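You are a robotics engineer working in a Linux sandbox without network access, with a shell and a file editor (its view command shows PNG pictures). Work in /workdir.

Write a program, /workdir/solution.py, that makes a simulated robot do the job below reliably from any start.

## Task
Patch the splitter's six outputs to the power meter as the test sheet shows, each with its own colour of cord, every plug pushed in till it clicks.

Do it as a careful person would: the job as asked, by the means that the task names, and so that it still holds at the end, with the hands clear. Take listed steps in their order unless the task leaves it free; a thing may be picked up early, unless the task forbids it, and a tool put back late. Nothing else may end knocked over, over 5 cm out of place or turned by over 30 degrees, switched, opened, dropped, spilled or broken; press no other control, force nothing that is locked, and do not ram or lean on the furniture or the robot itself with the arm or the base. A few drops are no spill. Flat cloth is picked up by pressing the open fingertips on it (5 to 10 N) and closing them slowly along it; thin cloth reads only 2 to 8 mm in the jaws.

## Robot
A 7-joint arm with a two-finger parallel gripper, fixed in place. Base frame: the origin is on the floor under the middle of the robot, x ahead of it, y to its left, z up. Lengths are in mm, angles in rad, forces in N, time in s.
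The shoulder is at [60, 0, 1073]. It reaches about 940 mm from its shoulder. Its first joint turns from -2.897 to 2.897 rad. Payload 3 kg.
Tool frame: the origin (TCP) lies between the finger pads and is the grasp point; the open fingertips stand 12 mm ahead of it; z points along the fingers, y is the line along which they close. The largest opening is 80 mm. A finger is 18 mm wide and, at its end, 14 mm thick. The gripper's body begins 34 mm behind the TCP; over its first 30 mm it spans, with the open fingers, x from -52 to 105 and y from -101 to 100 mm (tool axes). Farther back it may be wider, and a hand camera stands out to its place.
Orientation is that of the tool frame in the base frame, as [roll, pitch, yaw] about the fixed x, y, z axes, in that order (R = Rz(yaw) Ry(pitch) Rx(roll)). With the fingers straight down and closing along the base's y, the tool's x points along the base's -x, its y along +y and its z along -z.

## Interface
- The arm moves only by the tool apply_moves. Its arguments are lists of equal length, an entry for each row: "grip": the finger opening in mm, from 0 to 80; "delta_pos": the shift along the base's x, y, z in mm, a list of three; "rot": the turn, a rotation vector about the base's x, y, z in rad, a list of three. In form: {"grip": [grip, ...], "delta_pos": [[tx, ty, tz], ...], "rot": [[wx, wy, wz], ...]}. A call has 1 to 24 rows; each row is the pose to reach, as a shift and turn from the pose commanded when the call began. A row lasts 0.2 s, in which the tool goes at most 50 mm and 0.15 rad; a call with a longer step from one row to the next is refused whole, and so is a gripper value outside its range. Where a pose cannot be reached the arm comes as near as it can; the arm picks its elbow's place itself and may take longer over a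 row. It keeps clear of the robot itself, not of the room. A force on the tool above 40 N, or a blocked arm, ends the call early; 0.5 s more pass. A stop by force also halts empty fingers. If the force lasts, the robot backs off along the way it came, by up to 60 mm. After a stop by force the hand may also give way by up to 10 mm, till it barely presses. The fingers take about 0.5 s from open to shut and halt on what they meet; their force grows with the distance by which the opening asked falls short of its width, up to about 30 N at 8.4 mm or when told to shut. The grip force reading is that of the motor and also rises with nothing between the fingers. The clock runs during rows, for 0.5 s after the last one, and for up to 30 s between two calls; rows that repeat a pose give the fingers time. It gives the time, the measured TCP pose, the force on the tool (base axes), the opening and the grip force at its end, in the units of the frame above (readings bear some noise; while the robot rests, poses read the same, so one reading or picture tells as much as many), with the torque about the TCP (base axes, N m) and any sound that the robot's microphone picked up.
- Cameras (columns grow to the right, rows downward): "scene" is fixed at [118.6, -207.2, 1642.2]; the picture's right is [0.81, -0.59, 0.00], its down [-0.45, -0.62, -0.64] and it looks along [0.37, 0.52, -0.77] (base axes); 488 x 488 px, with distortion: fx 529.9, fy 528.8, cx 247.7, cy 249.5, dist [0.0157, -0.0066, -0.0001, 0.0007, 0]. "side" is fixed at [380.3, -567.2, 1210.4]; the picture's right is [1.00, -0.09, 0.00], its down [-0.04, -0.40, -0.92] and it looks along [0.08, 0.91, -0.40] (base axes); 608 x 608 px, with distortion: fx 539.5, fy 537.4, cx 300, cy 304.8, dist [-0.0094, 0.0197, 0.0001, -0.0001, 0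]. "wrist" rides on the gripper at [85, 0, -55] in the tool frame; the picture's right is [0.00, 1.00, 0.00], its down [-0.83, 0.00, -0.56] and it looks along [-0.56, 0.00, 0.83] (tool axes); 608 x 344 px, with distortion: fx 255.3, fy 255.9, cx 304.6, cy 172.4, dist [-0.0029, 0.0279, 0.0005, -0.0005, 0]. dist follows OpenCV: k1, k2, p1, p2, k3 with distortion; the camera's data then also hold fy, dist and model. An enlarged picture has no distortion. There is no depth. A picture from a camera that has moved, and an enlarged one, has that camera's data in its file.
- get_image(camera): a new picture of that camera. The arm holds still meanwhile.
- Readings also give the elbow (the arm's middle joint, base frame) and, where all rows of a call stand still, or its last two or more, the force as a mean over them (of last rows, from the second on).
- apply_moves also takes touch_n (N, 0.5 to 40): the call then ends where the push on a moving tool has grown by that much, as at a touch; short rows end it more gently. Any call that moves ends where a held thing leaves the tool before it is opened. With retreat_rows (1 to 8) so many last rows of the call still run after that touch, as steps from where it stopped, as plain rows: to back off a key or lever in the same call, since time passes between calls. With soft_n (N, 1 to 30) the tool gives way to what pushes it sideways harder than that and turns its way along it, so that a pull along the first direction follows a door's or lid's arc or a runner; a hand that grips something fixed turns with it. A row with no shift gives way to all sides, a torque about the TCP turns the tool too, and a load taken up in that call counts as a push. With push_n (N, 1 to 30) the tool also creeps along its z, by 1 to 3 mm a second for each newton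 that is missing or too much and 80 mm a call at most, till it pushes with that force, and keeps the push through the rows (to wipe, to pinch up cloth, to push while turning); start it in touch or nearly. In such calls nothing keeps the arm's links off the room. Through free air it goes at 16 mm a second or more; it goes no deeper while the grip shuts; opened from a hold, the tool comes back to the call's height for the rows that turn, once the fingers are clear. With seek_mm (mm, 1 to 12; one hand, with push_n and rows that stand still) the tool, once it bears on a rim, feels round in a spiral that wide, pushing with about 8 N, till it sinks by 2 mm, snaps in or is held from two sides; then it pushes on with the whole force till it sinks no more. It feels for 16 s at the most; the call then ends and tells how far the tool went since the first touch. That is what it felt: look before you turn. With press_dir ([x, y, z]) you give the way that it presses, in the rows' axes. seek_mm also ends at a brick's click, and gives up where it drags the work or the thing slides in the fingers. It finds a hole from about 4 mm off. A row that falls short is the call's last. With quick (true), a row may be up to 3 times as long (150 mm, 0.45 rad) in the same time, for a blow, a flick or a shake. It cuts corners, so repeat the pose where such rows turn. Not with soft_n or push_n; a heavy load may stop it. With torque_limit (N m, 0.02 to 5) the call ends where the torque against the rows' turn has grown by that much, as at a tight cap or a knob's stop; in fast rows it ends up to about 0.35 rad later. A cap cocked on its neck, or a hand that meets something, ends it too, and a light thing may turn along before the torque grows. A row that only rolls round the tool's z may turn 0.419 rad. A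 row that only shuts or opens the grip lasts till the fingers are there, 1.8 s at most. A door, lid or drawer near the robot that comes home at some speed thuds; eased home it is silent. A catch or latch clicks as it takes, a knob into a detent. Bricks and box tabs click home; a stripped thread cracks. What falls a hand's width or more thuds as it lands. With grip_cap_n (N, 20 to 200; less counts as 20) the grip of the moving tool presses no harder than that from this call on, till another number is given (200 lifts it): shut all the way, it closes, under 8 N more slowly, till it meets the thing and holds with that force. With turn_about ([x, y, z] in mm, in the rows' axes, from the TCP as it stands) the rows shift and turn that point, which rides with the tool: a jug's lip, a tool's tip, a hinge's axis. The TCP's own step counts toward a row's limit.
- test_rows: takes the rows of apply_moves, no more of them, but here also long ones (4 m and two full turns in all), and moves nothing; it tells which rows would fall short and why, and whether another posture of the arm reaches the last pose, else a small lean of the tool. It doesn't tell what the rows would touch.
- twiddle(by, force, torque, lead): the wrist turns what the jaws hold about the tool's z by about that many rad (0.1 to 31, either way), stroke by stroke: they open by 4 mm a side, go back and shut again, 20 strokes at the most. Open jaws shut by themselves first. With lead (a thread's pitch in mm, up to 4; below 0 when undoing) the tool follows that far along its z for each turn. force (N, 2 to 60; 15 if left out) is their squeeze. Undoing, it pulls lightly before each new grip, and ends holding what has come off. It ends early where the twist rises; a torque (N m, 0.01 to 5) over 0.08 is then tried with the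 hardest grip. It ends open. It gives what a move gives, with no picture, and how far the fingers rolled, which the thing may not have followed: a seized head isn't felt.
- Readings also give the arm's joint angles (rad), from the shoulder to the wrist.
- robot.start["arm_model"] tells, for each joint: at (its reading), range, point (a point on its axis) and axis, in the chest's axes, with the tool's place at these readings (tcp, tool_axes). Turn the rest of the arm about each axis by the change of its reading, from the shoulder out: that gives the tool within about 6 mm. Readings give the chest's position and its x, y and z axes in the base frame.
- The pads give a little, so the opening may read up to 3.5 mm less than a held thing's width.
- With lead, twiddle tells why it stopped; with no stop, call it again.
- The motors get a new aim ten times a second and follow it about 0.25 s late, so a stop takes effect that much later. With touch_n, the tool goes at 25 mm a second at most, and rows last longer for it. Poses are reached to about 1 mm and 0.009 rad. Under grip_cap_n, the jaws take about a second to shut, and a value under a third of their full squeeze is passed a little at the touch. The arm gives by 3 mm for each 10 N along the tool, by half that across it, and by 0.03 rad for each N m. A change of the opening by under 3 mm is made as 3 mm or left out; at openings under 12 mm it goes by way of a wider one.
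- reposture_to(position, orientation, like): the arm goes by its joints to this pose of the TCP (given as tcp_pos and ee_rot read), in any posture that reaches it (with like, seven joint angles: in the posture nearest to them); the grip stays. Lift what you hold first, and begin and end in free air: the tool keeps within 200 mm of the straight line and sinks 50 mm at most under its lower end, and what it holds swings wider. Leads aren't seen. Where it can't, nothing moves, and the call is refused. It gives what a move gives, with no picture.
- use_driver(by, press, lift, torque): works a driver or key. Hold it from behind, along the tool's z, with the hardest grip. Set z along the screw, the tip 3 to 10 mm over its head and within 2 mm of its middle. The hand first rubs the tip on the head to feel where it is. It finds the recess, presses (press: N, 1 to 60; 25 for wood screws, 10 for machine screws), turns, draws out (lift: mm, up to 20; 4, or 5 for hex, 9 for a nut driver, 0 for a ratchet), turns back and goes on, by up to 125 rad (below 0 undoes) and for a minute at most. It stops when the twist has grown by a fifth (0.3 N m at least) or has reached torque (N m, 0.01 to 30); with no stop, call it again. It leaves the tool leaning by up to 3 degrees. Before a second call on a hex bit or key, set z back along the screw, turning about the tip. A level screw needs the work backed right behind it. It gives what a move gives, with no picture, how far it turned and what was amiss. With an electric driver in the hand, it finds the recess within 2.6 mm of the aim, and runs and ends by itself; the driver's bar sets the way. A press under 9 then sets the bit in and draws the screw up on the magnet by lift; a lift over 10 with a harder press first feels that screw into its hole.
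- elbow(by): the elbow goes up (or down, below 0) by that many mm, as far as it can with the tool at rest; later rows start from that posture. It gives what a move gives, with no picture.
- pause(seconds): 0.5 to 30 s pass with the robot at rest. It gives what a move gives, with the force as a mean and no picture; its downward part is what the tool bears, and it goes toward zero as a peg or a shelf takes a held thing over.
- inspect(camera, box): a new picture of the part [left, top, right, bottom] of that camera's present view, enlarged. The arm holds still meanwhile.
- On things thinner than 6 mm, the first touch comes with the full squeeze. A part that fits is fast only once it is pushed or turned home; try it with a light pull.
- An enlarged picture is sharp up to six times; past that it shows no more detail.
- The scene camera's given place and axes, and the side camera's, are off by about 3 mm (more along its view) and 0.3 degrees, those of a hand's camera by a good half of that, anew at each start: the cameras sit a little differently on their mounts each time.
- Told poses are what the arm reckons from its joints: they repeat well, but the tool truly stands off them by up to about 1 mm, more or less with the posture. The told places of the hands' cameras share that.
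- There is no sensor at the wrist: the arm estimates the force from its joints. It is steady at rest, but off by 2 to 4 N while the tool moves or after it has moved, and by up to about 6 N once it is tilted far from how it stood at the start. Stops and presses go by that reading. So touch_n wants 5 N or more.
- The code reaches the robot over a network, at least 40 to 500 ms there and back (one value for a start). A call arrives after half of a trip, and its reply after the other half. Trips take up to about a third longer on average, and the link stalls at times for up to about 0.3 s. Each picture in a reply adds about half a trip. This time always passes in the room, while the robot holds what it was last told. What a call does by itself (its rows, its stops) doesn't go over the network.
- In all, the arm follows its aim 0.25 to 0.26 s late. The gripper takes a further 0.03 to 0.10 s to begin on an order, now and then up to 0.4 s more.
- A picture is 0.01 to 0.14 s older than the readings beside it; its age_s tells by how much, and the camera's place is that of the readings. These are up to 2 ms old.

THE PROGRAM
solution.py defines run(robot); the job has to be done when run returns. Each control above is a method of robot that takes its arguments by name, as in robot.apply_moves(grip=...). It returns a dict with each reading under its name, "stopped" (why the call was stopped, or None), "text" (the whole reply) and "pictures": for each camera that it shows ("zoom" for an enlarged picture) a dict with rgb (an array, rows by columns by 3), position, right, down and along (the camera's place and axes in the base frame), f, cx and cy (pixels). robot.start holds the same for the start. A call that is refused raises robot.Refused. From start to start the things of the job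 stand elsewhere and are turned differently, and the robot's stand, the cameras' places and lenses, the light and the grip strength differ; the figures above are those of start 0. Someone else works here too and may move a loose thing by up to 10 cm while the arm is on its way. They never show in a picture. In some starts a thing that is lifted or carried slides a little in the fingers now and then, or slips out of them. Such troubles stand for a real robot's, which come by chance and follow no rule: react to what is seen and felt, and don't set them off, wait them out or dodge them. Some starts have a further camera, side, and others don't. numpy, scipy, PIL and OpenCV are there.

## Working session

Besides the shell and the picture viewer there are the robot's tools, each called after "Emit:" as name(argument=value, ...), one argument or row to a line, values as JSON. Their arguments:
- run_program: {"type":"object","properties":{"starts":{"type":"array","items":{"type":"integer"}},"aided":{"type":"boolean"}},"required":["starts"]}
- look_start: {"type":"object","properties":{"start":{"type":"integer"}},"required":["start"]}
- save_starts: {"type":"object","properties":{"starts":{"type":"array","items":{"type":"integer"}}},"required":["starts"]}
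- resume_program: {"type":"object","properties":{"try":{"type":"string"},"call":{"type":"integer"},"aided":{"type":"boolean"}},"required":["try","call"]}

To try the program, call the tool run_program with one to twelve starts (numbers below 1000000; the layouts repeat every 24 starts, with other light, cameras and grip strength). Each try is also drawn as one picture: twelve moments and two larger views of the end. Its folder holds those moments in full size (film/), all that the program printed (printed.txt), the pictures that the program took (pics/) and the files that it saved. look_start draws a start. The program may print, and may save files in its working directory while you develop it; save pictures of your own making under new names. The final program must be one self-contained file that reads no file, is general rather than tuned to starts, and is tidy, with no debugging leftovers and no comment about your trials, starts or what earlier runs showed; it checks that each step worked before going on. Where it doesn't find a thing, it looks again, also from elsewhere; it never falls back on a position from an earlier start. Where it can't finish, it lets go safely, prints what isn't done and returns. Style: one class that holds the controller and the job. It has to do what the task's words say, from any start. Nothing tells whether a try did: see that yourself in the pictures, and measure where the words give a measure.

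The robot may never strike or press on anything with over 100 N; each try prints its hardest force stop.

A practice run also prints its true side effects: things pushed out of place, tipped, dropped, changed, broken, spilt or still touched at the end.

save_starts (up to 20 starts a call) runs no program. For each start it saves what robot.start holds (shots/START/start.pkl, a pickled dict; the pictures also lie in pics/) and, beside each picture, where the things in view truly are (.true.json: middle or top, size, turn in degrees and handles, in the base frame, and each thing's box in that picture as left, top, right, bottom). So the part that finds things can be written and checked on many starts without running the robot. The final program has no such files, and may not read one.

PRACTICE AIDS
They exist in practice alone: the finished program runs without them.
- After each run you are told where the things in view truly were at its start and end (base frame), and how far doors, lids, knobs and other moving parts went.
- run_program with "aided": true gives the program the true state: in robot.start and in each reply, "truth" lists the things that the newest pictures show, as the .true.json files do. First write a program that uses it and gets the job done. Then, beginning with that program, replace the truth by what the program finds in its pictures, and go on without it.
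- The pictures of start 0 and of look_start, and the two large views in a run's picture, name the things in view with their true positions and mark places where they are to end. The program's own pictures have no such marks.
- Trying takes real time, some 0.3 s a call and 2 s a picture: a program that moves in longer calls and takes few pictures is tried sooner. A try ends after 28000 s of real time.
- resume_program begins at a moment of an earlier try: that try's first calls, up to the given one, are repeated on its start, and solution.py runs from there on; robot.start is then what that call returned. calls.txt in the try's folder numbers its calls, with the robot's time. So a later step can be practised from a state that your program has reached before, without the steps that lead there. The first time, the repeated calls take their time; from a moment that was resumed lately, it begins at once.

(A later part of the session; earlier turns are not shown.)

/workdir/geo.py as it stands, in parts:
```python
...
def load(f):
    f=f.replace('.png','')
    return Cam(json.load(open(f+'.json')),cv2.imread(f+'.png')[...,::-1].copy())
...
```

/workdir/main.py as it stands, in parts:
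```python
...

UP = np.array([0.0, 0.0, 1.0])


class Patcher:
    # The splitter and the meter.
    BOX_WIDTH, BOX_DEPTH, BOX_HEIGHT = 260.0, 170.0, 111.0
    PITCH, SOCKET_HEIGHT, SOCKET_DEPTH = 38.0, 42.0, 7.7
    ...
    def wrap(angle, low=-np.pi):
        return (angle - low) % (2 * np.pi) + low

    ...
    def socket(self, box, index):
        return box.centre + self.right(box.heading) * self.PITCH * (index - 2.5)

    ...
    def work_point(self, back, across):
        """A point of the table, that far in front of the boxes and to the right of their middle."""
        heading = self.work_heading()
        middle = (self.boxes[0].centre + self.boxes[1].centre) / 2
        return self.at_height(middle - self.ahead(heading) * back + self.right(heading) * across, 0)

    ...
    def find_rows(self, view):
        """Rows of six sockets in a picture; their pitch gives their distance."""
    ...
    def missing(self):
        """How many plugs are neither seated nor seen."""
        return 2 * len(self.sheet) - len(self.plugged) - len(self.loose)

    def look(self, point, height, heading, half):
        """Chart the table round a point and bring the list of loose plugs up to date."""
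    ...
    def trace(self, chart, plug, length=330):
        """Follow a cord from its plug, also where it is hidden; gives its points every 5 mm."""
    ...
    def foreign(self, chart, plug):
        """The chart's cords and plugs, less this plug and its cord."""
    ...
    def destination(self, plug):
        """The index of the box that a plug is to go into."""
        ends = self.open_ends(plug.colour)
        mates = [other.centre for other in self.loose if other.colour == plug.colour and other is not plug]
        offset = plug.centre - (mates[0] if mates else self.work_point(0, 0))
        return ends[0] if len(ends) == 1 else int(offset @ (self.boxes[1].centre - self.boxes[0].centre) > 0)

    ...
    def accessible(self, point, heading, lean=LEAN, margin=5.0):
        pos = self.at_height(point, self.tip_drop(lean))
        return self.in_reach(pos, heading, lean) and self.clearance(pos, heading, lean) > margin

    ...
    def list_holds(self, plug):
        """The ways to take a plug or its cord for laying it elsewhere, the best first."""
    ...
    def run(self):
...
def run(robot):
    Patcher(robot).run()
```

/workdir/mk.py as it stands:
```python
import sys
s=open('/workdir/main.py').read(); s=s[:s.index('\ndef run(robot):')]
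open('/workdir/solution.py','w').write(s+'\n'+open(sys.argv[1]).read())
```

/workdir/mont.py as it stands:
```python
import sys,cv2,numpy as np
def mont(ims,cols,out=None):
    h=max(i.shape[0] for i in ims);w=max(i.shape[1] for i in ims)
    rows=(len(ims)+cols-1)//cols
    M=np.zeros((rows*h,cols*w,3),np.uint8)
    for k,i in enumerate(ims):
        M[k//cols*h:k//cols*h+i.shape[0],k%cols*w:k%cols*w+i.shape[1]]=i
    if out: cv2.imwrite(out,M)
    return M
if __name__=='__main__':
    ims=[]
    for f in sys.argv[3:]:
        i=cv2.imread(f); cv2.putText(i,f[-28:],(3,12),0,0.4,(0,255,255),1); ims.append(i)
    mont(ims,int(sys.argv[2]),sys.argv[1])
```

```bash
            if (rest - self.force) @ forward > limit or (self.pos - end) @ forward > 5:
                break
        return self.clicks > 0

    def ease_off(self, forward, rest):
        self.rows([forward * ((self.force - rest) @ forward) / self.STIFFNESS] * 2)

    def insert(self, box, index, held):
        """Push the held plug into its socket till it clicks."""
        fit = self.fit_row(self.picture(), box.centre, box.heading)
        print('  refit', (fit.centre - box.centre).round(1), np.degrees(fit.heading - box.heading).round(1), round(fit.score, 1), 'z', round(fit.centre[2], 1), 'level', round(held.level, 1))  # DBG
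        if fit.score < 4 or np.linalg.norm(fit.centre - box.centre) > 15:
            return False
        box.centre, box.heading = fit.centre, fit.heading
        forward = self.ahead(box.heading)
        mouth = np.append((self.socket(box, index) - forward * held.nose)[:2], held.level)
        end = mouth + forward * self.SOCKET_DEPTH
        self.move(mouth - forward * 14, box.heading, self.LEAN, step=12)
        if not self.settle(mouth - forward * 5, box.heading, self.LEAN, 0.5) or not self.holding():
            return False
        rest, self.clicks = self.force, 0
        self.rows(np.outer([2, 4, 6, 7, 7], forward))
        if not self.press(forward, rest, 14, end) and self.holding():
            self.ease_off(forward, rest)
            self.rows(np.zeros((3, 3)), push_n=10, seek_mm=4, press_dir=forward.tolist())
            print('     seek', round((self.pos - end) @ forward, 1), self.reply['text'][:0])  # DBG
            self.press(forward, rest, 22, end)
        print('  insert', self.clicks, 'lateral', round((self.pos - end) @ self.right(box.heading), 1), 'z', round(self.pos[2] - end[2], 1))  # DBG
        self.ease_off(forward, rest)
        return self.clicks > 0

    def withdraw(self):
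        """Let go of a seated plug and rise clear of it."""
        self.set_grip(self.OPENING)
        self.move(self.pos + UP * 18 - self.ahead(self.heading) * 8, step=10)
        self.move(self.at_height(self.pos - self.ahead(self.heading) * 40, self.TRAVEL_HEIGHT))

    def give_back(self, box):
        """Take a plug that did not go in away from its box and lay it down."""
        back = -self.ahead(box.heading)
        self.move(self.pos + back * 20, step=4, touch_n=10)
        self.creep(self.at_height(self.pos + back * 30, 80))
        self.creep(self.at_height(self.pos + back * (130 - self.box_gap(self.pos[None])[0]), 60))

    def plug_in(self, plug):
        """Take a plug to its socket and seat it."""
        box, index = self.boxes[plug.end], self.sheet[plug.colour][plug.end]
        held = self.pick(plug, box, index)
        if held is None:
            return
        arrived = self.carry(box, index)
        if arrived and self.insert(box, index, held):
            self.withdraw()
            self.plugged.add((plug.colour, plug.end))
            self.loose = [other for other in self.loose if other is not plug]
            print(f'{self.name(plug.colour, plug.end)} clicked in')
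            return
        print('  failed, arrived', arrived, self.reply['stopped'], self.reply['grip_width'], self.force)  # DBG
        if self.box_gap(self.pos[None])[0] < 100 and self.reply['grip_width'] > 2:
            self.give_back(box)
        plug.centre = self.at_height(self.pos, self.PLUG_AXIS)
        self.put_down()
        if arrived:
            self.remeasure(box)

    def check_seated(self):
        """Look at both fronts and strike off the plugs that are not in their sockets."""
        for end, box in enumerate(self.boxes):
            view = self.remeasure(box)
            for colour in self.sheet:
                points = self.patch(self.socket_for(colour, end) + UP * 2, box.heading, (-25, -14), (0, 1))
                rgb = np.stack([self.sample(view.rgb[..., channel], self.project(view, points))
                                for channel in range(3)], -1)
                tint = self.tints(rgb / 180)[colour].mean()
                print('  seated', colour, end, round(tint, 2))  # DBG
                if tint < 0.15:
                    self.plugged.discard((colour, end))

    # ------------------------------------------------------------------ the job

    def name(self, colour, end):
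        return f'the {colour} plug at {("output", "channel")[end]} {("123456", "ABCDEF")[end][self.sheet[colour][end]]}'

    def is_walled_in(self, plug):
        return self.clearance(self.at_height(plug.centre, self.tip_drop(self.LEAN)), plug.heading, self.LEAN) <= 5

    def next_plug(self):
        """Plugs against a box come first, then those that slack loops of cord would soon cover."""
        heading, middle = self.work_heading(), self.work_point(0, 0)

        def rank(plug):
            offset = plug.centre - middle
            return (abs(offset @ self.right(heading)) + abs(offset @ self.ahead(heading)) / 2
                    - 600 * self.is_walled_in(plug) + 700 * (self.setbacks[plug.colour, self.destination(plug)] // 5))

        return min(self.loose, key=rank)

    def handle(self, plug):
        """Do the next thing that a plug needs."""
        tries = self.setbacks[plug.colour, plug.end]
        direct = self.accessible(plug.centre, plug.heading) and not self.meets_plug(plug, plug.centre, plug.heading)
        print(round(self.reply['time']), 'handle', plug.colour, plug.end, plug.centre[:2].round(1), round(np.degrees(plug.heading)), round(float(plug.likeness), 2), 'tries', tries, 'direct', direct, 'crossed', self.is_crossed(plug), 'cord', len(plug.cord) * 5)  # DBG
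        if direct and (tries % 3 == 2 if self.is_crossed(plug) else (plug.colour, plug.end) != self.last_failure):
            self.plug_in(plug)
            self.last_failure = plug.colour, plug.end
        else:
            self.shift(plug)
            self.last_failure = None
        self.setbacks[plug.colour, plug.end] += 1

    def patch_all(self):
        unseen = 0
        for _ in range(90):
            if len(self.plugged) == 2 * len(self.sheet):
                self.check_seated()
                if len(self.plugged) == 2 * len(self.sheet):
                    return
            if self.missing() > unseen or not self.loose:
                self.survey()
                if not self.loose and self.least_likeness < 0.65:
                    return
                if not self.loose:
                    self.least_likeness -= 0.09
            unseen = self.missing()
            plug = self.examine(self.next_plug()) if self.loose else None
            if plug is not None:
                if self.setbacks[plug.colour, plug.end] > 12:
                    return
                self.handle(plug)

    def run(self):
        try:
            self.locate_boxes()
            self.calibrate_mount()
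            self.read_sheet()
            self.make_room()
            self.patch_all()
        except (RuntimeError, self.robot.Refused) as trouble:
            print('stopped:', trouble)
            if len(self.boxes) == 2 and self.grip == 0:
                self.put_down()
        self.rise()
        undone = [self.name(colour, end) for colour in self.sheet for end in self.open_ends(colour)]
        print('all twelve plugs are seated' if self.sheet and not undone else 'not done: ' + (', '.join(undone) or 'all'))
        print('time', round(self.reply['time']))  # DBG


def run(robot):
    Patcher(robot).run()
'''
sub("""    FACE_LEAN = np.radians(15)
""","""    FACE_LEAN, STEEP = np.radians(15), np.radians(8)
""")
sub("""        self.least_likeness = 0.8 ""","""        self.last_failure = None
        self.least_likeness = 0.8 """)
open('main.py','w').write(s)
E
python3 -c "import main" && python3 -m pyflakes main.py 2>/dev/null; wc -l main.py
cat > t2.py <<'E'
import glob,cv2,numpy as np,off,time
from types import SimpleNamespace as NS
good={'blue': (0, 2), 'orange': (1, 0), 'green': (2, 4), 'brown': (3, 1), 'red': (4, 5),'yellow': (5, 3)}
for s in (2,14,20,4,25,27,29,30,31,32,33,34):
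    P=off.mk(); fs=sorted(glob.glob(f'runs/022_start{s}/pics/*wrist.png'))
    P.gains=off.see(P,fs[1]).gains
    im=P.against_paper(off.see(P,fs[4])); o=[]
    for level in (0.76, 0.68, 0.84):
        b=P.find_bars(im.min(2)<level); r=None if b is None else P.decipher(im,b)
        o.append('-' if b is None else 'none' if r is None else r==good)
    print(s,o)
E
python3 t2.py
```

```text
1220 main.py
2 [True, '-', True]
14 [True, '-', True]
20 [True, True, True]
4 [True, '-', True]
25 [True, True, True]
27 [True, True, True]
29 ['-', '-', True]
30 [True, '-', True]
31 [True, True, True]
32 [True, True, True]
33 [True, '-', True]
34 [True, True, True]
```

```bash
cd /workdir && wc -l main.py && sed -i 's/for level in (0.76, 0.68, 0.84):/for level in (0.8, 0.86, 0.73):/' main.py && cat > t3.py <<'E'
import glob,cv2,numpy as np,off,time,pickle,sys
from types import SimpleNamespace as NS
from mont import mont
B=pickle.load(open('boxes.pkl','rb'))
good={'blue': (0, 2), 'orange': (1, 0), 'green': (2, 4), 'brown': (3, 1), 'red': (4, 5),'yellow': (5, 3)}
ims=[]
for s in (2,14,20,4,25,27,29,30,31,32,33,34):
    P=off.mk(); fs=sorted(glob.glob(f'runs/022_start{s}/pics/*wrist.png'))
    P.gains=off.see(P,fs[1]).gains; P.sheet=good
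    bx=[max(P.find_rows(off.see(P,f)),key=lambda b:b.score) for f in fs[2:4]]
    P.boxes=sorted(bx,key=lambda b:b.light); P.table=np.mean([b.centre[2] for b in bx])-42
    charts=[]
    for f,ac in zip(fs[-3:],(-270,0,270)):
        P.aim_at=lambda *a,f=f: off.see(P,f)
        known=P.loose
        ch=P.look(P.work_point(170,ac),350,0,350)
        for p in P.loose:
            if not hasattr(p,'chart'): p.chart=ch
    P.area=cv2.convexHull(np.float32([P.socket(b,i) for b in P.boxes for i in (-1,6)]+[P.work_point(260,a) for a in(-260,260)]+[p.centre for p in P.loose])[:,:2].copy())
    o=[];t=time.time()
    for p in P.loose:
        if not P.accessible(p.centre,p.heading):
            p.cord=P.trace(p.chart,p); p.others=P.foreign(p.chart,p); p.end=P.destination(p)
            H=P.list_holds(p)
            if H:
                h=H[0]; sp=(P.choose_spot if h.distance<=80 else P.choose_tow)(p,h)
                o.append(f"{p.colour[:2]}{p.end}:L{len(p.cord)*5} d{h.distance:.0f} c{h.cost:.0f} sk{np.degrees(P.wrap(h.heading-h.along)):.0f} l{np.degrees(h.lean):.0f}{'' if sp else ' NOSPOT'}")
            else: o.append(f"{p.colour[:2]}{p.end}:L{len(p.cord)*5} none")
    print(s,'missing',P.missing(),'minlik %.2f'%min(p.likeness for p in P.loose),' | '.join(o),'%.1fs'%(time.time()-t))
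E
python3 t3.py
```

```text
1220 main.py
2 missing 2 minlik 0.83  0.0s
14 missing 0 minlik 0.80 ye0:L330 d-3 c30 sk-180 l27 | gr0:L330 d215 c96 sk-20 l27 | bl0:L330 d115 c63 sk-20 l27 NOSPOT 1.6s
20 missing 3 minlik 0.84 re1:L190 d165 c79 sk20 l27 | gr0:L330 d275 c219 sk-40 l27 | ye0:L330 d50 c42 sk-20 l27 1.6s
4 missing 1 minlik 0.82 gr0:L300 d145 c163 sk-20 l27 0.4s
25 missing 1 minlik 0.81 re0:L330 d135 c65 sk0 l27 | or1:L130 d-3 c30 sk-180 l27 1.8s
27 missing 2 minlik 0.81  0.0s
29 missing 2 minlik 0.82 gr0:L330 d115 c63 sk-20 l27 0.7sTraceback (most recent call last):
  File "/workdir/t3.py", line 10, in <module>
    bx=[max(P.find_rows(off.see(P,f)),key=lambda b:b.score) for f in fs[2:4]]
        ~~~^^^^^^^^^^^^^^^^^^^^^^^^^^^^^^^^^^^^^^^^^^^^^^^^
ValueError: max() iterable argument is empty
```

```bash
cd /workdir && sed -i 's/self.least_likeness = 0.8 /self.least_likeness = 0.77/; s/self.least_likeness -= 0.09/self.least_likeness -= 0.07/' main.py && grep -n "least_likeness" main.py && cat > dev.py <<'E'
"""solution.py for development: the debug prints go to a file, so the tool's reply stays short"""
import sys
s=open('/workdir/main.py').read(); s=s[:s.index('\ndef run(robot):')]
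s=s.replace("UP = np.array([0.0, 0.0, 1.0])","""UP = np.array([0.0, 0.0, 1.0])
_print = print
def print(*a):
    with open('log.txt', 'a') as f: _print(*a, file=f)
    if str(a[0]).startswith(('all twelve', 'not done', 'stopped', 'time')): _print(*a)
""",1)
tail=open(sys.argv[1]).read() if len(sys.argv)>1 else "\ndef run(robot):\n    Patcher(robot).run()\n"
open('/workdir/solution.py','w').write(s+'\n'+tail)
E
python3 dev.py
```

```text
58:        self.least_likeness = 0.77  # how well a plug's outline has to match
719:                if (likeness > self.least_likeness and body > 0.4 and nose < 0.6 * body
1191:                if not self.loose and self.least_likeness < 0.65:
1194:                    self.least_likeness -= 0.07
```

Emit:
run_program(
  starts=[48,49,51,53,54,55,57,59],
)

```text
start 48: the program ran to its end; ended at 899 s after 489 calls; force stops 1, the hardest at 40 N; side effects: none; picture: runs/032_start48/film.png
truly, at the start (base frame, mm): blue patch cord middle [435.0, 427.0, 742.0]; blue plug middle [436.0, 725.0, 744.0], turned 0.0 degrees; blue plug middle [437.0, 129.0, 744.0], turned -180.0 degrees; orange patch cord middle [374.0, 309.0, 742.0]; orange plug middle [352.0, 603.0, 744.0], turned 2.0 degrees; orange plug middle [388.0, 18.0, 744.0], turned -173.0 degrees; green patch cord middle [562.0, 391.0, 742.0]; green plug middle [592.0, 687.0, 744.0], turned -6.0 degrees; green plug middle [533.0, 94.0, 744.0], turned 174.0 degrees; brown patch cord middle [445.0, 264.0, 743.0]; brown plug middle [331.0, 525.0, 746.0], turned 45.0 degrees; brown plug middle [477.0, -28.0, 744.0], turned -176.0 degrees; red patch cord middle [586.0, 235.0, 742.0]; red plug middle [592.0, 533.0, 744.0], turned -1.0 degrees; red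 plug middle [581.0, -64.0, 744.0], turned 179.0 degrees; yellow patch cord middle [346.0, 433.0, 742.0]
truly, at the end (base frame, mm): blue patch cord middle [486.0, 454.0, 754.0]; blue plug middle [634.0, 630.0, 782.0], turned -94.0 degrees; blue plug middle [590.0, 268.0, 782.0], turned -103.0 degrees; orange patch cord middle [493.0, 427.0, 756.0]; orange plug middle [631.0, 592.0, 782.0], turned -95.0 degrees; orange plug middle [607.0, 342.0, 782.0], turned -102.0 degrees; green patch cord middle [486.0, 379.0, 753.0]; green plug middle [627.0, 554.0, 782.0], turned -95.0 degrees; green plug middle [573.0, 194.0, 782.0], turned -103.0 degrees; brown patch cord middle [486.0, 360.0, 758.0]; brown plug middle [624.0, 516.0, 782.0], turned -94.0 degrees; brown plug middle [599.0, 305.0, 782.0], turned -103.0 degrees; red patch cord middle [471.0, 341.0, 753.0]; red plug middle [620.0, 478.0, 782.0], turned -95.0 degrees; red plug middle [564.0, 157.0, 782.0], turned -103.0 degrees; yellow patch cord middle [457.0, 381.0, 755.0]
all twelve plugs are seated
time 899

start 49: the program ran to its end; ended at 1143 s after 634 calls; force stops 2, the hardest at 40 N; side effects: none; picture: runs/032_start49/film.png
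truly, at the start (base frame, mm): blue patch cord middle [486.0, 446.0, 742.0]; blue plug middle [472.0, 744.0, 744.0], turned 3.0 degrees; blue plug middle [504.0, 149.0, 744.0], turned -177.0 degrees; orange patch cord middle [358.0, 189.0, 742.0]; orange plug middle [350.0, 488.0, 744.0], turned 1.0 degrees; orange plug middle [362.0, -109.0, 744.0], turned -179.0 degrees; green patch cord middle [452.0, 317.0, 742.0]; green plug middle [488.0, 612.0, 745.0], turned -12.0 degrees; green plug middle [405.0, 24.0, 744.0], turned 172.0 degrees; brown patch cord middle [443.0, 275.0, 742.0]; brown plug middle [393.0, 565.0, 744.0], turned 10.0 degrees; brown plug middle [496.0, -17.0, 744.0], turned -169.0 degrees; red patch cord middle [494.0, 382.0, 742.0]; red plug middle [539.0, 675.0, 744.0], turned -8.0 degrees; red plug middle [454.0, 89.0, 745.0], turned 172.0 degrees; yellow patch cord middle [310.0, 280.0, 742.0]
truly, at the end (base frame, mm): blue patch cord middle [434.0, 402.0, 748.0]; blue plug middle [465.0, 690.0, 744.0], turned -10.0 degrees; blue plug middle [531.0, 191.0, 782.0], turned -88.0 degrees; orange patch cord middle [323.0, 273.0, 742.0]; orange plug middle [303.0, 567.0, 745.0], turned 12.0 degrees; orange plug middle [357.0, -23.0, 744.0], turned -174.0 degrees; green patch cord middle [402.0, 293.0, 748.0]; green plug middle [535.0, 484.0, 782.0], turned -90.0 degrees; green plug middle [440.0, 16.0, 744.0], turned -171.0 degrees; brown patch cord middle [386.0, 253.0, 743.0]; brown plug middle [318.0, 532.0, 744.0], turned -8.0 degrees; brown plug middle [446.0, -32.0, 747.0], turned -178.0 degrees; red patch cord middle [392.0, 306.0, 753.0]; red plug middle [323.0, 587.0, 745.0], turned -15.0 degrees; red plug middle [537.0, 77.0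, 783.0], turned -88.0 degrees; yellow patch cord middle [307.0, 280.0, 742.0]
not done: the blue plug at output 1, the orange plug at output 2, the orange plug at channel A, the green plug at channel E, the brown plug at output 4, the brown plug at channel B, the red plug at output 5, the yellow plug at output 6, the yellow plug at channel D
time 1143

start 51: the program ran to its end; ended at 895 s after 485 calls; force stops 0; side effects: none; picture: runs/032_start51/film.png
truly, at the start (base frame, mm): blue patch cord middle [513.0, 310.0, 742.0]; blue plug middle [568.0, 603.0, 744.0], turned -11.0 degrees; blue plug middle [458.0, 17.0, 745.0], turned 169.0 degrees; orange patch cord middle [405.0, 152.0, 742.0]; orange plug middle [398.0, 450.0, 744.0], turned 1.0 degrees; orange plug middle [413.0, -146.0, 744.0], turned -179.0 degrees; green patch cord middle [580.0, 354.0, 742.0]; green plug middle [624.0, 649.0, 744.0], turned -9.0 degrees; green plug middle [535.0, 59.0, 744.0], turned 171.0 degrees; brown patch cord middle [441.0, 240.0, 742.0]; brown plug middle [442.0, 539.0, 744.0], turned 0.0 degrees; brown plug middle [439.0, -58.0, 744.0], turned 180.0 degrees; red patch cord middle [474.0, 204.0, 742.0]; red plug middle [479.0, 502.0, 744.0], turned -1.0 degrees; red plug middle [470.0, -94.0, 744.0], turned 179.0 degrees; yellow patch cord middle [323.0, 204.0, 742.0]
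truly, at the end (base frame, mm): blue patch cord middle [478.0, 337.0, 755.0]; blue plug middle [600.0, 531.0, 782.0], turned -90.0 degrees; blue plug middle [607.0, 154.0, 782.0], turned -90.0 degrees; orange patch cord middle [480.0, 316.0, 755.0]; orange plug middle [601.0, 493.0, 782.0], turned -91.0 degrees; orange plug middle [606.0, 230.0, 782.0], turned -89.0 degrees; green patch cord middle [481.0, 274.0, 754.0]; green plug middle [598.0, 455.0, 782.0], turned -91.0 degrees; green plug middle [607.0, 78.0, 782.0], turned -90.0 degrees; brown patch cord middle [467.0, 284.0, 753.0]; brown plug middle [598.0, 417.0, 782.0], turned -90.0 degrees; brown plug middle [605.0, 192.0, 782.0], turned -89.0 degrees; red patch cord middle [471.0, 222.0, 756.0]; red plug middle [597.0, 379.0, 782.0], turned -91.0 degrees; red plug middle [606.0, 40.0, 782.0], turned -89.0 degrees; yellow patch cord middle [454.0, 226.0, 756.0]
all twelve plugs are seated
time 895

start 53: the program ran to its end; ended at 983 s after 450 calls; force stops 0; side effects: none; picture: runs/032_start53/film.png
truly, at the start (base frame, mm): blue patch cord middle [559.0, 362.0, 742.0]; blue plug middle [592.0, 655.0, 744.0], turned 3.0 degrees; blue plug middle [581.0, 71.0, 744.0], turned -160.0 degrees; orange patch cord middle [384.0, 214.0, 742.0]; orange plug middle [361.0, 512.0, 744.0], turned 4.0 degrees; orange plug middle [407.0, -83.0, 744.0], turned -176.0 degrees; green patch cord middle [588.0, 336.0, 742.0]; green plug middle [551.0, 628.0, 744.0], turned 8.0 degrees; green plug middle [601.0, 42.0, 744.0], turned -177.0 degrees; brown patch cord middle [462.0, 305.0, 742.0]; brown plug middle [461.0, 603.0, 744.0], turned 0.0 degrees; brown plug middle [464.0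, 7.0, 744.0], turned -180.0 degrees; red patch cord middle [497.0, 226.0, 742.0]; red plug middle [488.0, 524.0, 744.0], turned 2.0 degrees; red plug middle [511.0, -70.0, 744.0], turned -179.0 degrees; yellow patch cord middle [413.0, 297.0, 742.0]
truly, at the end (base frame, mm): blue patch cord middle [501.0, 316.0, 753.0]; blue plug middle [593.0, 522.0, 782.0], turned -81.0 degrees; blue plug middle [633.0, 143.0, 782.0], turned -85.0 degrees; orange patch cord middle [476.0, 317.0, 755.0]; orange plug middle [600.0, 485.0, 782.0], turned -81.0 degrees; orange plug middle [626.0, 219.0, 782.0], turned -85.0 degrees; green patch cord middle [500.0, 242.0, 755.0]; green plug middle [605.0, 447.0, 782.0], turned -81.0 degrees; green plug middle [638.0, 68.0, 782.0], turned -86.0 degrees; brown patch cord middle [491.0, 300.0, 755.0]; brown plug middle [610.0, 410.0, 782.0], turned -82.0 degrees; brown plug middle [628.0, 181.0, 782.0], turned -85.0 degrees; red patch cord middle [517.0, 162.0, 754.0]; red plug middle [617.0, 372.0, 782.0], turned -82.0 degrees; red plug middle [642.0, 29.0, 782.0], turned -85.0 degrees; yellow patch cord middle [489.0, 246.0, 756.0]
all twelve plugs are seated
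time 983

start 54: the program ran to its end; ended at 4609 s after 1942 calls; force stops 0; side effects: none; picture: runs/032_start54/film.png
truly, at the start (base frame, mm): blue patch cord middle [579.0, -79.0, 742.0]; blue plug middle [788.0, 129.0, 745.0], turned -45.0 degrees; blue plug middle [368.0, -286.0, 744.0], turned 127.0 degrees; orange patch cord middle [417.0, -76.0, 742.0]; orange plug middle [639.0, 124.0, 744.0], turned -48.0 degrees; orange plug middle [196.0, -276.0, 744.0], turned 132.0 degrees; green patch cord middle [693.0, -93.0, 742.0]; green plug middle [907.0, 114.0, 744.0], turned -46.0 degrees; green plug middle [478.0, -300.0, 744.0], turned 134.0 degrees; brown patch cord middle [465.0, -122.0, 743.0]; brown plug middle [673.0, 90.0, 744.0], turned -42.0 degrees; brown plug middle [285.0, -356.0, 744.0], turned 139.0 degrees; red patch cord middle [520.0, -136.0, 742.0]; red plug middle [761.0, 38.0, 744.0], turned -55.0 degrees; red plug middle [277.0, -307.0, 744.0], turned 128.0 degrees; yellow patch cord middle [634.0, 6.0, 742.0]
truly, at the end (base frame, mm): blue patch cord middle [560.0, -101.0, 752.0]; blue plug middle [787.0, -28.0, 782.0], turned -130.0 degrees; blue plug middle [541.0, -271.0, 782.0], turned -142.0 degrees; orange patch cord middle [572.0, -53.0, 754.0]; orange plug middle [763.0, -58.0, 782.0], turned -130.0 degrees; orange plug middle [602.0, -225.0, 782.0], turned -143.0 degrees; green patch cord middle [727.0, -29.0, 747.0]; green plug middle [850.0, 154.0, 744.0], turned 6.0 degrees; green plug middle [737.0, -87.0, 781.0], turned -127.0 degrees; brown patch cord middle [521.0, -120.0, 752.0]; brown plug middle [714.0, -115.0, 782.0], turned -131.0 degrees; brown plug middle [572.0, -247.0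, 782.0], turned -143.0 degrees; red patch cord middle [492.0, -129.0, 752.0]; red plug middle [689.0, -144.0, 782.0], turned -131.0 degrees; red plug middle [449.0, -337.0, 782.0], turned -143.0 degrees; yellow patch cord middle [539.0, -40.0, 746.0]
not done: the green plug at channel E, the red plug at channel F, the yellow plug at output 6
time 4609

start 55: the program ran to its end; ended at 1396 s after 691 calls; force stops 2, the hardest at 40 N; side effects: none; picture: runs/032_start55/film.png
truly, at the start (base frame, mm): blue patch cord middle [650.0, 341.0, 742.0]; blue plug middle [655.0, 638.0, 744.0], turned 0.0 degrees; blue plug middle [651.0, 44.0, 744.0], turned 175.0 degrees; orange patch cord middle [454.0, 66.0, 742.0]; orange plug middle [450.0, 364.0, 744.0], turned 1.0 degrees; orange plug middle [458.0, -232.0, 744.0], turned -179.0 degrees; green patch cord middle [659.0, 268.0, 742.0]; green plug middle [694.0, 563.0, 744.0], turned -7.0 degrees; green plug middle [623.0, -28.0, 744.0], turned 173.0 degrees; brown patch cord middle [547.0, 140.0, 742.0]; brown plug middle [534.0, 437.0, 744.0], turned 2.0 degrees; brown plug middle [560.0, -156.0, 744.0], turned -180.0 degrees; red patch cord middle [574.0, 214.0, 742.0]; red plug middle [575.0, 504.0, 744.0], turned -9.0 degrees; red plug middle [580.0, -80.0, 744.0], turned -179.0 degrees; yellow patch cord middle [581.0, 220.0, 742.0]
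truly, at the end (base frame, mm): blue patch cord middle [566.0, 308.0, 754.0]; blue plug middle [680.0, 463.0, 782.0], turned -92.0 degrees; blue plug middle [675.0, 98.0, 782.0], turned -93.0 degrees; orange patch cord middle [554.0, 262.0, 756.0]; orange plug middle [678.0, 425.0, 782.0], turned -91.0 degrees; orange plug middle [678.0, 173.0, 782.0], turned -92.0 degrees; green patch cord middle [556.0, 231.0, 754.0]; green plug middle [677.0, 387.0, 782.0], turned -92.0 degrees; green plug middle [669.0, 22.0, 782.0], turned -94.0 degrees; brown patch cord middle [528.0, 227.0, 756.0]; brown plug middle [675.0, 349.0, 782.0], turned -92.0 degrees; brown plug middle [677.0, 136.0, 782.0], turned -93.0 degrees; red patch cord middle [554.0, 187.0, 753.0]; red plug middle [675.0, 311.0, 782.0], turned -93.0 degrees; red plug middle [668.0, -16.0, 782.0], turned -93.0 degrees; yellow patch cord middle [543.0, 195.0, 754.0]
all twelve plugs are seated
time 1396

start 57: the program ran to its end; ended at 3832 s after 1735 calls; force stops 0; side effects: patch red a on the floor; patch red b on the floor; picture: runs/032_start57/film.png
truly, at the start (base frame, mm): blue patch cord middle [385.0, 372.0, 743.0]; blue plug middle [231.0, 625.0, 744.0], turned 34.0 degrees; blue plug middle [540.0, 118.0, 744.0], turned -148.0 degrees; orange patch cord middle [423.0, 386.0, 742.0]; orange plug middle [195.0, 577.0, 744.0], turned 49.0 degrees; orange plug middle [654.0, 199.0, 744.0], turned -130.0 degrees; green patch cord middle [402.0, 566.0, 742.0]; green plug middle [197.0, 783.0, 744.0], turned 43.0 degrees; green plug middle [606.0, 348.0, 744.0], turned -137.0 degrees; brown patch cord middle [334.0, 494.0, 742.0]; brown plug middle [120.0, 701.0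, 745.0], turned 45.0 degrees; brown plug middle [549.0, 289.0, 745.0], turned -134.0 degrees; red patch cord middle [484.0, 455.0, 742.0]; red plug middle [278.0, 671.0, 744.0], turned 44.0 degrees; red plug middle [690.0, 239.0, 744.0], turned -136.0 degrees; yellow patch cord middle [262.0, 527.0, 742.0]
truly, at the end (base frame, mm): blue patch cord middle [181.0, 499.0, 702.0]; blue plug middle [269.0, 714.0, 782.0], turned -41.0 degrees; blue plug middle [131.0, 409.0, 491.0], turned 136.0 degrees; orange patch cord middle [280.0, 504.0, 753.0]; orange plug middle [296.0, 688.0, 782.0], turned -43.0 degrees; orange plug middle [475.0, 520.0, 782.0], turned -49.0 degrees; green patch cord middle [162.0, 437.0, 727.0]; green plug middle [181.0, 549.0, 744.0], turned 51.0 degrees; green plug middle [251.0, 585.0, 749.0], turned -117.0 degrees; brown patch cord middle [210.0, 458.0, 737.0]; brown plug middle [351.0, 636.0, 782.0], turned -44.0 degrees; brown plug middle [318.0, 349.0, 746.0], turned -61.0 degrees; red patch cord middle [365.0, 132.0, 2.0]; red plug middle [512.0, 37.0, 4.0], turned 106.0 degrees; red plug middle [324.0, 28.0, 4.0], turned 20.0 degrees; yellow patch cord middle [185.0, 489.0, 735.0]
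not done: the blue plug at channel C, the green plug at output 3, the green plug at channel E, the brown plug at channel B, the red plug at output 5, the red plug at channel F, the yellow plug at output 6, the yellow plug at channel D
time 3832

start 59: the program ran to its end; ended at 2515 s after 981 calls; force stops 1, the hardest at 40 N; side effects: none; picture: runs/032_start59/film.png
truly, at the start (base frame, mm): blue patch cord middle [684.0, -138.0, 742.0]; blue plug middle [894.0, 73.0, 744.0], turned -45.0 degrees; blue plug middle [477.0, -353.0, 744.0], turned 137.0 degrees; orange patch cord middle [527.0, -75.0, 742.0]; orange plug middle [746.0, 120.0, 744.0], turned -44.0 degrees; orange plug middle [322.0, -287.0, 744.0], turned 133.0 degrees; green patch cord middle [697.0, -246.0, 742.0]; green plug middle [917.0, -45.0, 744.0], turned -48.0 degrees; green plug middle [476.0, -446.0, 744.0], turned 132.0 degrees; brown patch cord middle [542.0, -256.0, 742.0]; brown plug middle [726.0, -21.0, 744.0], turned -38.0 degrees; brown plug middle [361.0, -492.0, 744.0], turned 142.0 degrees; red patch cord middle [549.0, -322.0, 742.0]; red plug middle [790.0, -146.0, 744.0], turned -55.0 degrees; red plug middle [305.0, -492.0, 744.0], turned 126.0 degrees; yellow patch cord middle [516.0, -126.0, 742.0]
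truly, at the end (base frame, mm): blue patch cord middle [663.0, -148.0, 752.0]; blue plug middle [880.0, -118.0, 782.0], turned -130.0 degrees; blue plug middle [638.0, -334.0, 782.0], turned -147.0 degrees; orange patch cord middle [688.0, -107.0, 755.0]; orange plug middle [857.0, -148.0, 782.0], turned -130.0 degrees; orange plug middle [703.0, -293.0, 782.0], turned -147.0 degrees; green patch cord middle [610.0, -187.0, 760.0]; green plug middle [833.0, -178.0, 782.0], turned -129.0 degrees; green plug middle [575.0, -375.0, 782.0], turned -147.0 degrees; brown patch cord middle [676.0, -193.0, 764.0]; brown plug middle [808.0, -206.0, 782.0], turned -129.0 degrees; brown plug middle [671.0, -309.0, 784.0], turned -153.0 degrees; red patch cord middle [536.0, -253.0, 751.0]; red plug middle [585.0, -340.0, 746.0], turned 132.0 degrees; red plug middle [543.0, -396.0, 782.0], turned -148.0 degrees; yellow patch cord middle [677.0, -78.0, 751.0]
not done: the yellow plug at output 6
time 2514
```

```bash
cd /workdir; ls runs/032_start48; for s in 48; do grep -v "press \|refit\|seated " runs/032_start$s/log.txt | cut -c1-210 | grep -v "snap"; done; echo; for s in 48 49 51 53 54 55 57 59; do echo $s $(grep -B0 -A1 snap runs/032_start$s/log.txt | grep press | awk '{printf "%s/%s ",$2,$3}'); done
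```

```text
calls.txt
film
film.png
log.txt
pics
printed.txt
solution.py
box [622.1 526.5 784.1] -1.2 20.2
box [601.5 245.  783.6] -13.0 16.9
pads [ 73.8  52.1 232.7] mount [0.84 0.75 2.28]
table 739.44
sheet: 1 blue C, 2 orange A, 3 green E, 4 brown B, 5 red F, 6 yellow D
proud 26.4 (np.float64(-38.0), np.float64(21.0))
      @ 30 None stopped in row 13: the force on the tool changed by as much as was ask [-1.0, 2.0, 1.0]
remeasured [640.3 531.1 781.3] -4.2 22.0 moved 18.0
proud 12.4 None
survey 85 missing 0 [('yellow', 302, 727, 98, 0.98), ('blue', 436, 726, 88, 0.97), ('orange', 352, 603, 92, 0.97), ('brown', 330, 524, 134, 0.97), ('green', 592, 688, 82, 0.95), ('green', 199, 387, 1, 0.78), ('
88 handle red 0 [591.2 532.3] 88 0.99 tries 0 direct False crossed False cord 330
  relay d 20.0 cost 95 at [591. 512.] 328 skew -120 lean 27 to [505. 510.] 216
  relay d 80.0 cost 115 at [591. 452.] 331 skew -120 lean 27 to [457. 475.] 216
  relay d 195.0 cost 153 at [585. 338.] 332 skew -120 lean 27 to [336. 375.] 332
      @ 116 None stopped in row 9: the force on the tool changed by as much as was aske [-1.0, 1.0, 2.0]
  height 1.1 width 0.0
136 handle green 0 [576.4 658.5] 59 0.99 tries 0 direct False crossed False cord 330
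  relay d 20.0 cost 31 at [567. 642.] 39 skew -20 lean 27 to [524. 613.] 51
      @ 150 None stopped in row 8: the force on the tool changed by as much as was aske [0.0, 0.0, 2.0]
  height 0.8 width 0.7
      @ 158 None stopped in row 4: the held thing left the tool; the commanded pose is  [1.0, 0.0, 2.0]
not there red [581. -65. 743.]
168 handle green 1 [531.8  94.2] -92 0.93 tries 0 direct False crossed False cord 330
  relay d -3.0 cost 30 at [532.  91.] 88 skew -180 lean 27 to [431.  61.] 81
  height 3.3 width 7.9
198 handle red 1 [558.2  51.9] -55 0.99 tries 0 direct False crossed False cord 330
  relay d 75.0 cost 49 at [515. 112.] -35 skew 20 lean 27 to [439.  72.] -24
      @ 211 None stopped in row 8: the force on the tool changed by as much as was aske [-1.0, 1.0, 2.0]
  height 0.6 width 0.0
      @ 220 None stopped in row 4: the force on the tool changed by as much as was aske [1.0, 2.0, 2.0]
226 handle red 1 [511.3  49.9] -9 0.98 tries 1 direct False crossed False cord 330
  relay d 20.0 cost 27 at [492.  53.] -9 skew 0 lean 27 to [491.  13.] -9
      @ 250 None stopped in row 9: the force on the tool changed by as much as was aske [-1.0, 3.0, 2.0]
  height -0.2 width 5.0
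263 handle red 0 [493.1 480.1] 27 0.99 tries 1 direct True crossed False cord 330
  pick high 3.9 7.9 table 740.1
  insert 1 lateral -0.3 z 0.2
the red plug at output 5 clicked in
298 handle brown 0 [333.8 526.2] 135 0.95 tries 0 direct False crossed True cord 330
  relay d 45.0 cost 62 at [364. 493.] 154 skew 40 lean 8 to [287. 462.] 81
      @ 312 None stopped in row 8: the force on the tool changed by as much as was aske [0.0, 0.0, 2.0]
  height 0.2 width 2.0
not there yellow [340. 502. 744.]
332 handle brown 0 [287.8 504.8] 83 0.92 tries 1 direct True crossed False cord 330
  pick high 4.1 7.9 table 740.2
     seek -0.1 
  insert 1 lateral -0.1 z 0.6
the brown plug at output 4 clicked in
388 handle orange 0 [325.1 561.5] 58 0.99 tries 0 direct True crossed False cord 330
  pick high 3.7 7.9 table 740.2
  insert 1 lateral -2.6 z -0.3
the orange plug at output 2 clicked in
not there yellow [369. 324. 744.]
438 handle green 0 [531.4 630. ] 54 0.99 tries 1 direct True crossed False cord 330
      @ 451 None stopped in row 9: the force on the tool changed by as much as was aske [-2.0, 0.0, 2.0]
  pick deep -0.5 7.9 table 740.1
     seek -1.4 
  insert 1 lateral -0.6 z 0.3
the green plug at output 3 clicked in
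487 handle blue 1 [436.2 129. ] -88 0.98 tries 0 direct True crossed False cord 330
  pick high 3.1 7.9 table 740.1
  insert 1 lateral -0.6 z 0.3
the blue plug at channel C clicked in
529 handle yellow 1 [397.2 145. ] -92 0.98 tries 0 direct True crossed False cord 330
  pick high 3.6 7.9 table 740.1
  insert 1 lateral 0.1 z 0.3
the yellow plug at channel D clicked in
567 handle red 1 [517.6  16.5] -56 0.99 tries 2 direct True crossed False cord 270
      @ 581 None stopped in row 5: the force on the tool changed by as much as was aske [1.0, 3.0, -0.0]
  pick deep 5.3 7.9 table 740.1
  insert 1 lateral -0.1 z -0.3
the red plug at channel F clicked in
614 handle blue 0 [435.7 725.8] 90 0.98 tries 0 direct True crossed False cord 330
635 handle blue 0 [435.7 725.8] 89 0.98 tries 1 direct True crossed False cord 330
  relay d -3.0 cost 0 at [436. 729.] 89 skew 0 lean 27 to [416. 699.] 81
  height 3.7 width 7.9
660 handle blue 0 [417.5 716.5] 96 0.98 tries 2 direct True crossed False cord 330
      @ 678 None stopped in row 9: the force on the tool changed by as much as was aske [0.0, 0.0, 3.0]
  pick deep 0.3 7.9 table 740.1
  insert 1 lateral 0.1 z 0.0
the blue plug at output 1 clicked in
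712 handle orange 1 [387.2  95.1] -94 0.98 tries 0 direct True crossed False cord 330
      @ 723 None stopped in row 8: the force on the tool changed by as much as was aske [1.0, 2.0, 2.0]
  pick deep 0.2 7.9 table 740.2
  insert 1 lateral -0.1 z 0.1
the orange plug at channel A clicked in
759 handle green 1 [428.9  55.9] -101 0.99 tries 1 direct True crossed False cord 330
      @ 770 None stopped in row 8: the force on the tool changed by as much as was aske [0.0, 1.0, 2.0]
  pick deep 0.2 7.9 table 740.3
  insert 1 lateral -0.1 z -0.6
the green plug at channel E clicked in
801 handle brown 1 [470.8   8.9] -83 0.98 tries 0 direct True crossed False cord 330
      @ 811 None stopped in row 9: the force on the tool changed by as much as was aske [-0.0, 2.0, 2.0]
  pick deep 0.4 7.9 table 740.4
  insert 1 lateral -0.1 z 0.0
the brown plug at channel B clicked in
850 handle yellow 0 [302.7 724.4] 104 0.98 tries 0 direct True crossed False cord 330
      @ 862 None stopped in row 9: the force on the tool changed by as much as was aske [1.0, 1.0, 2.0]
      @ 862 None stopped in row 1: the force on the tool passed its limit at 40 N (the  [0.0, -0.0, 1.0]
  pick deep 0.2 7.9 table 740.4
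  insert 1 lateral -0.0 z 0.5
the yellow plug at output 6 clicked in
remeasured [641.9 533.2 782.6] -5.0 10.9 moved 19.5
remeasured [601.4 245.7 782.2] -12.9 9.1 moved 0.8
all twelve plugs are seated
time 899

48 -2.6/8.2 3.2/11.3 1.3/7.1 -0.4/11.2 -1.1/11.3 1.4/5.5 1.7/8.6 1.1/11.2 1.7/7.7 -1.1/10.5
49 -2.1/8.0 -1.2/8.8 0.1/9.5
51 -0.5/9.4 -0.4/7.1 -0.5/16.3 -1.9/7.3 1.1/12.3 -2.3/9.3 1.0/11.8 0.5/13.6 -0.3/9.4 0.4/8.2
53 -2.1/11.9 0.4/8.0 -2.9/9.7 -0.1/8.7 -0.9/11.3 0.0/12.7 -0.2/10.2 -1.9/11.6 -0.5/6.3 0.9/13.5 -1.5/13.7
54 1.6/15.5 -0.9/10.3 3.7/10.3 -1.4/12.0 1.2/13.1 1.5/10.4 0.5/7.4 0.4/7.2
55 -1.7/10.6 0.4/12.7 -0.1/14.4 -0.7/11.3 -1.2/10.1 2.1/17.8 -1.1/9.9 0.2/13.0 1.0/10.9 -1.7/7.2 -0.1/7.6
57 -0.8/11.3 -0.3/10.6 0.9/12.8
59 0.0/9.0 1.7/11.5 0.2/7.5 -0.2/8.8 1.6/12.8 1.7/8.9 0.1/7.2 1.6/9.5 -0.3/7.6 0.3/12.0 0.1/8.5 -0.1/9.7 -2.4/11.5
```

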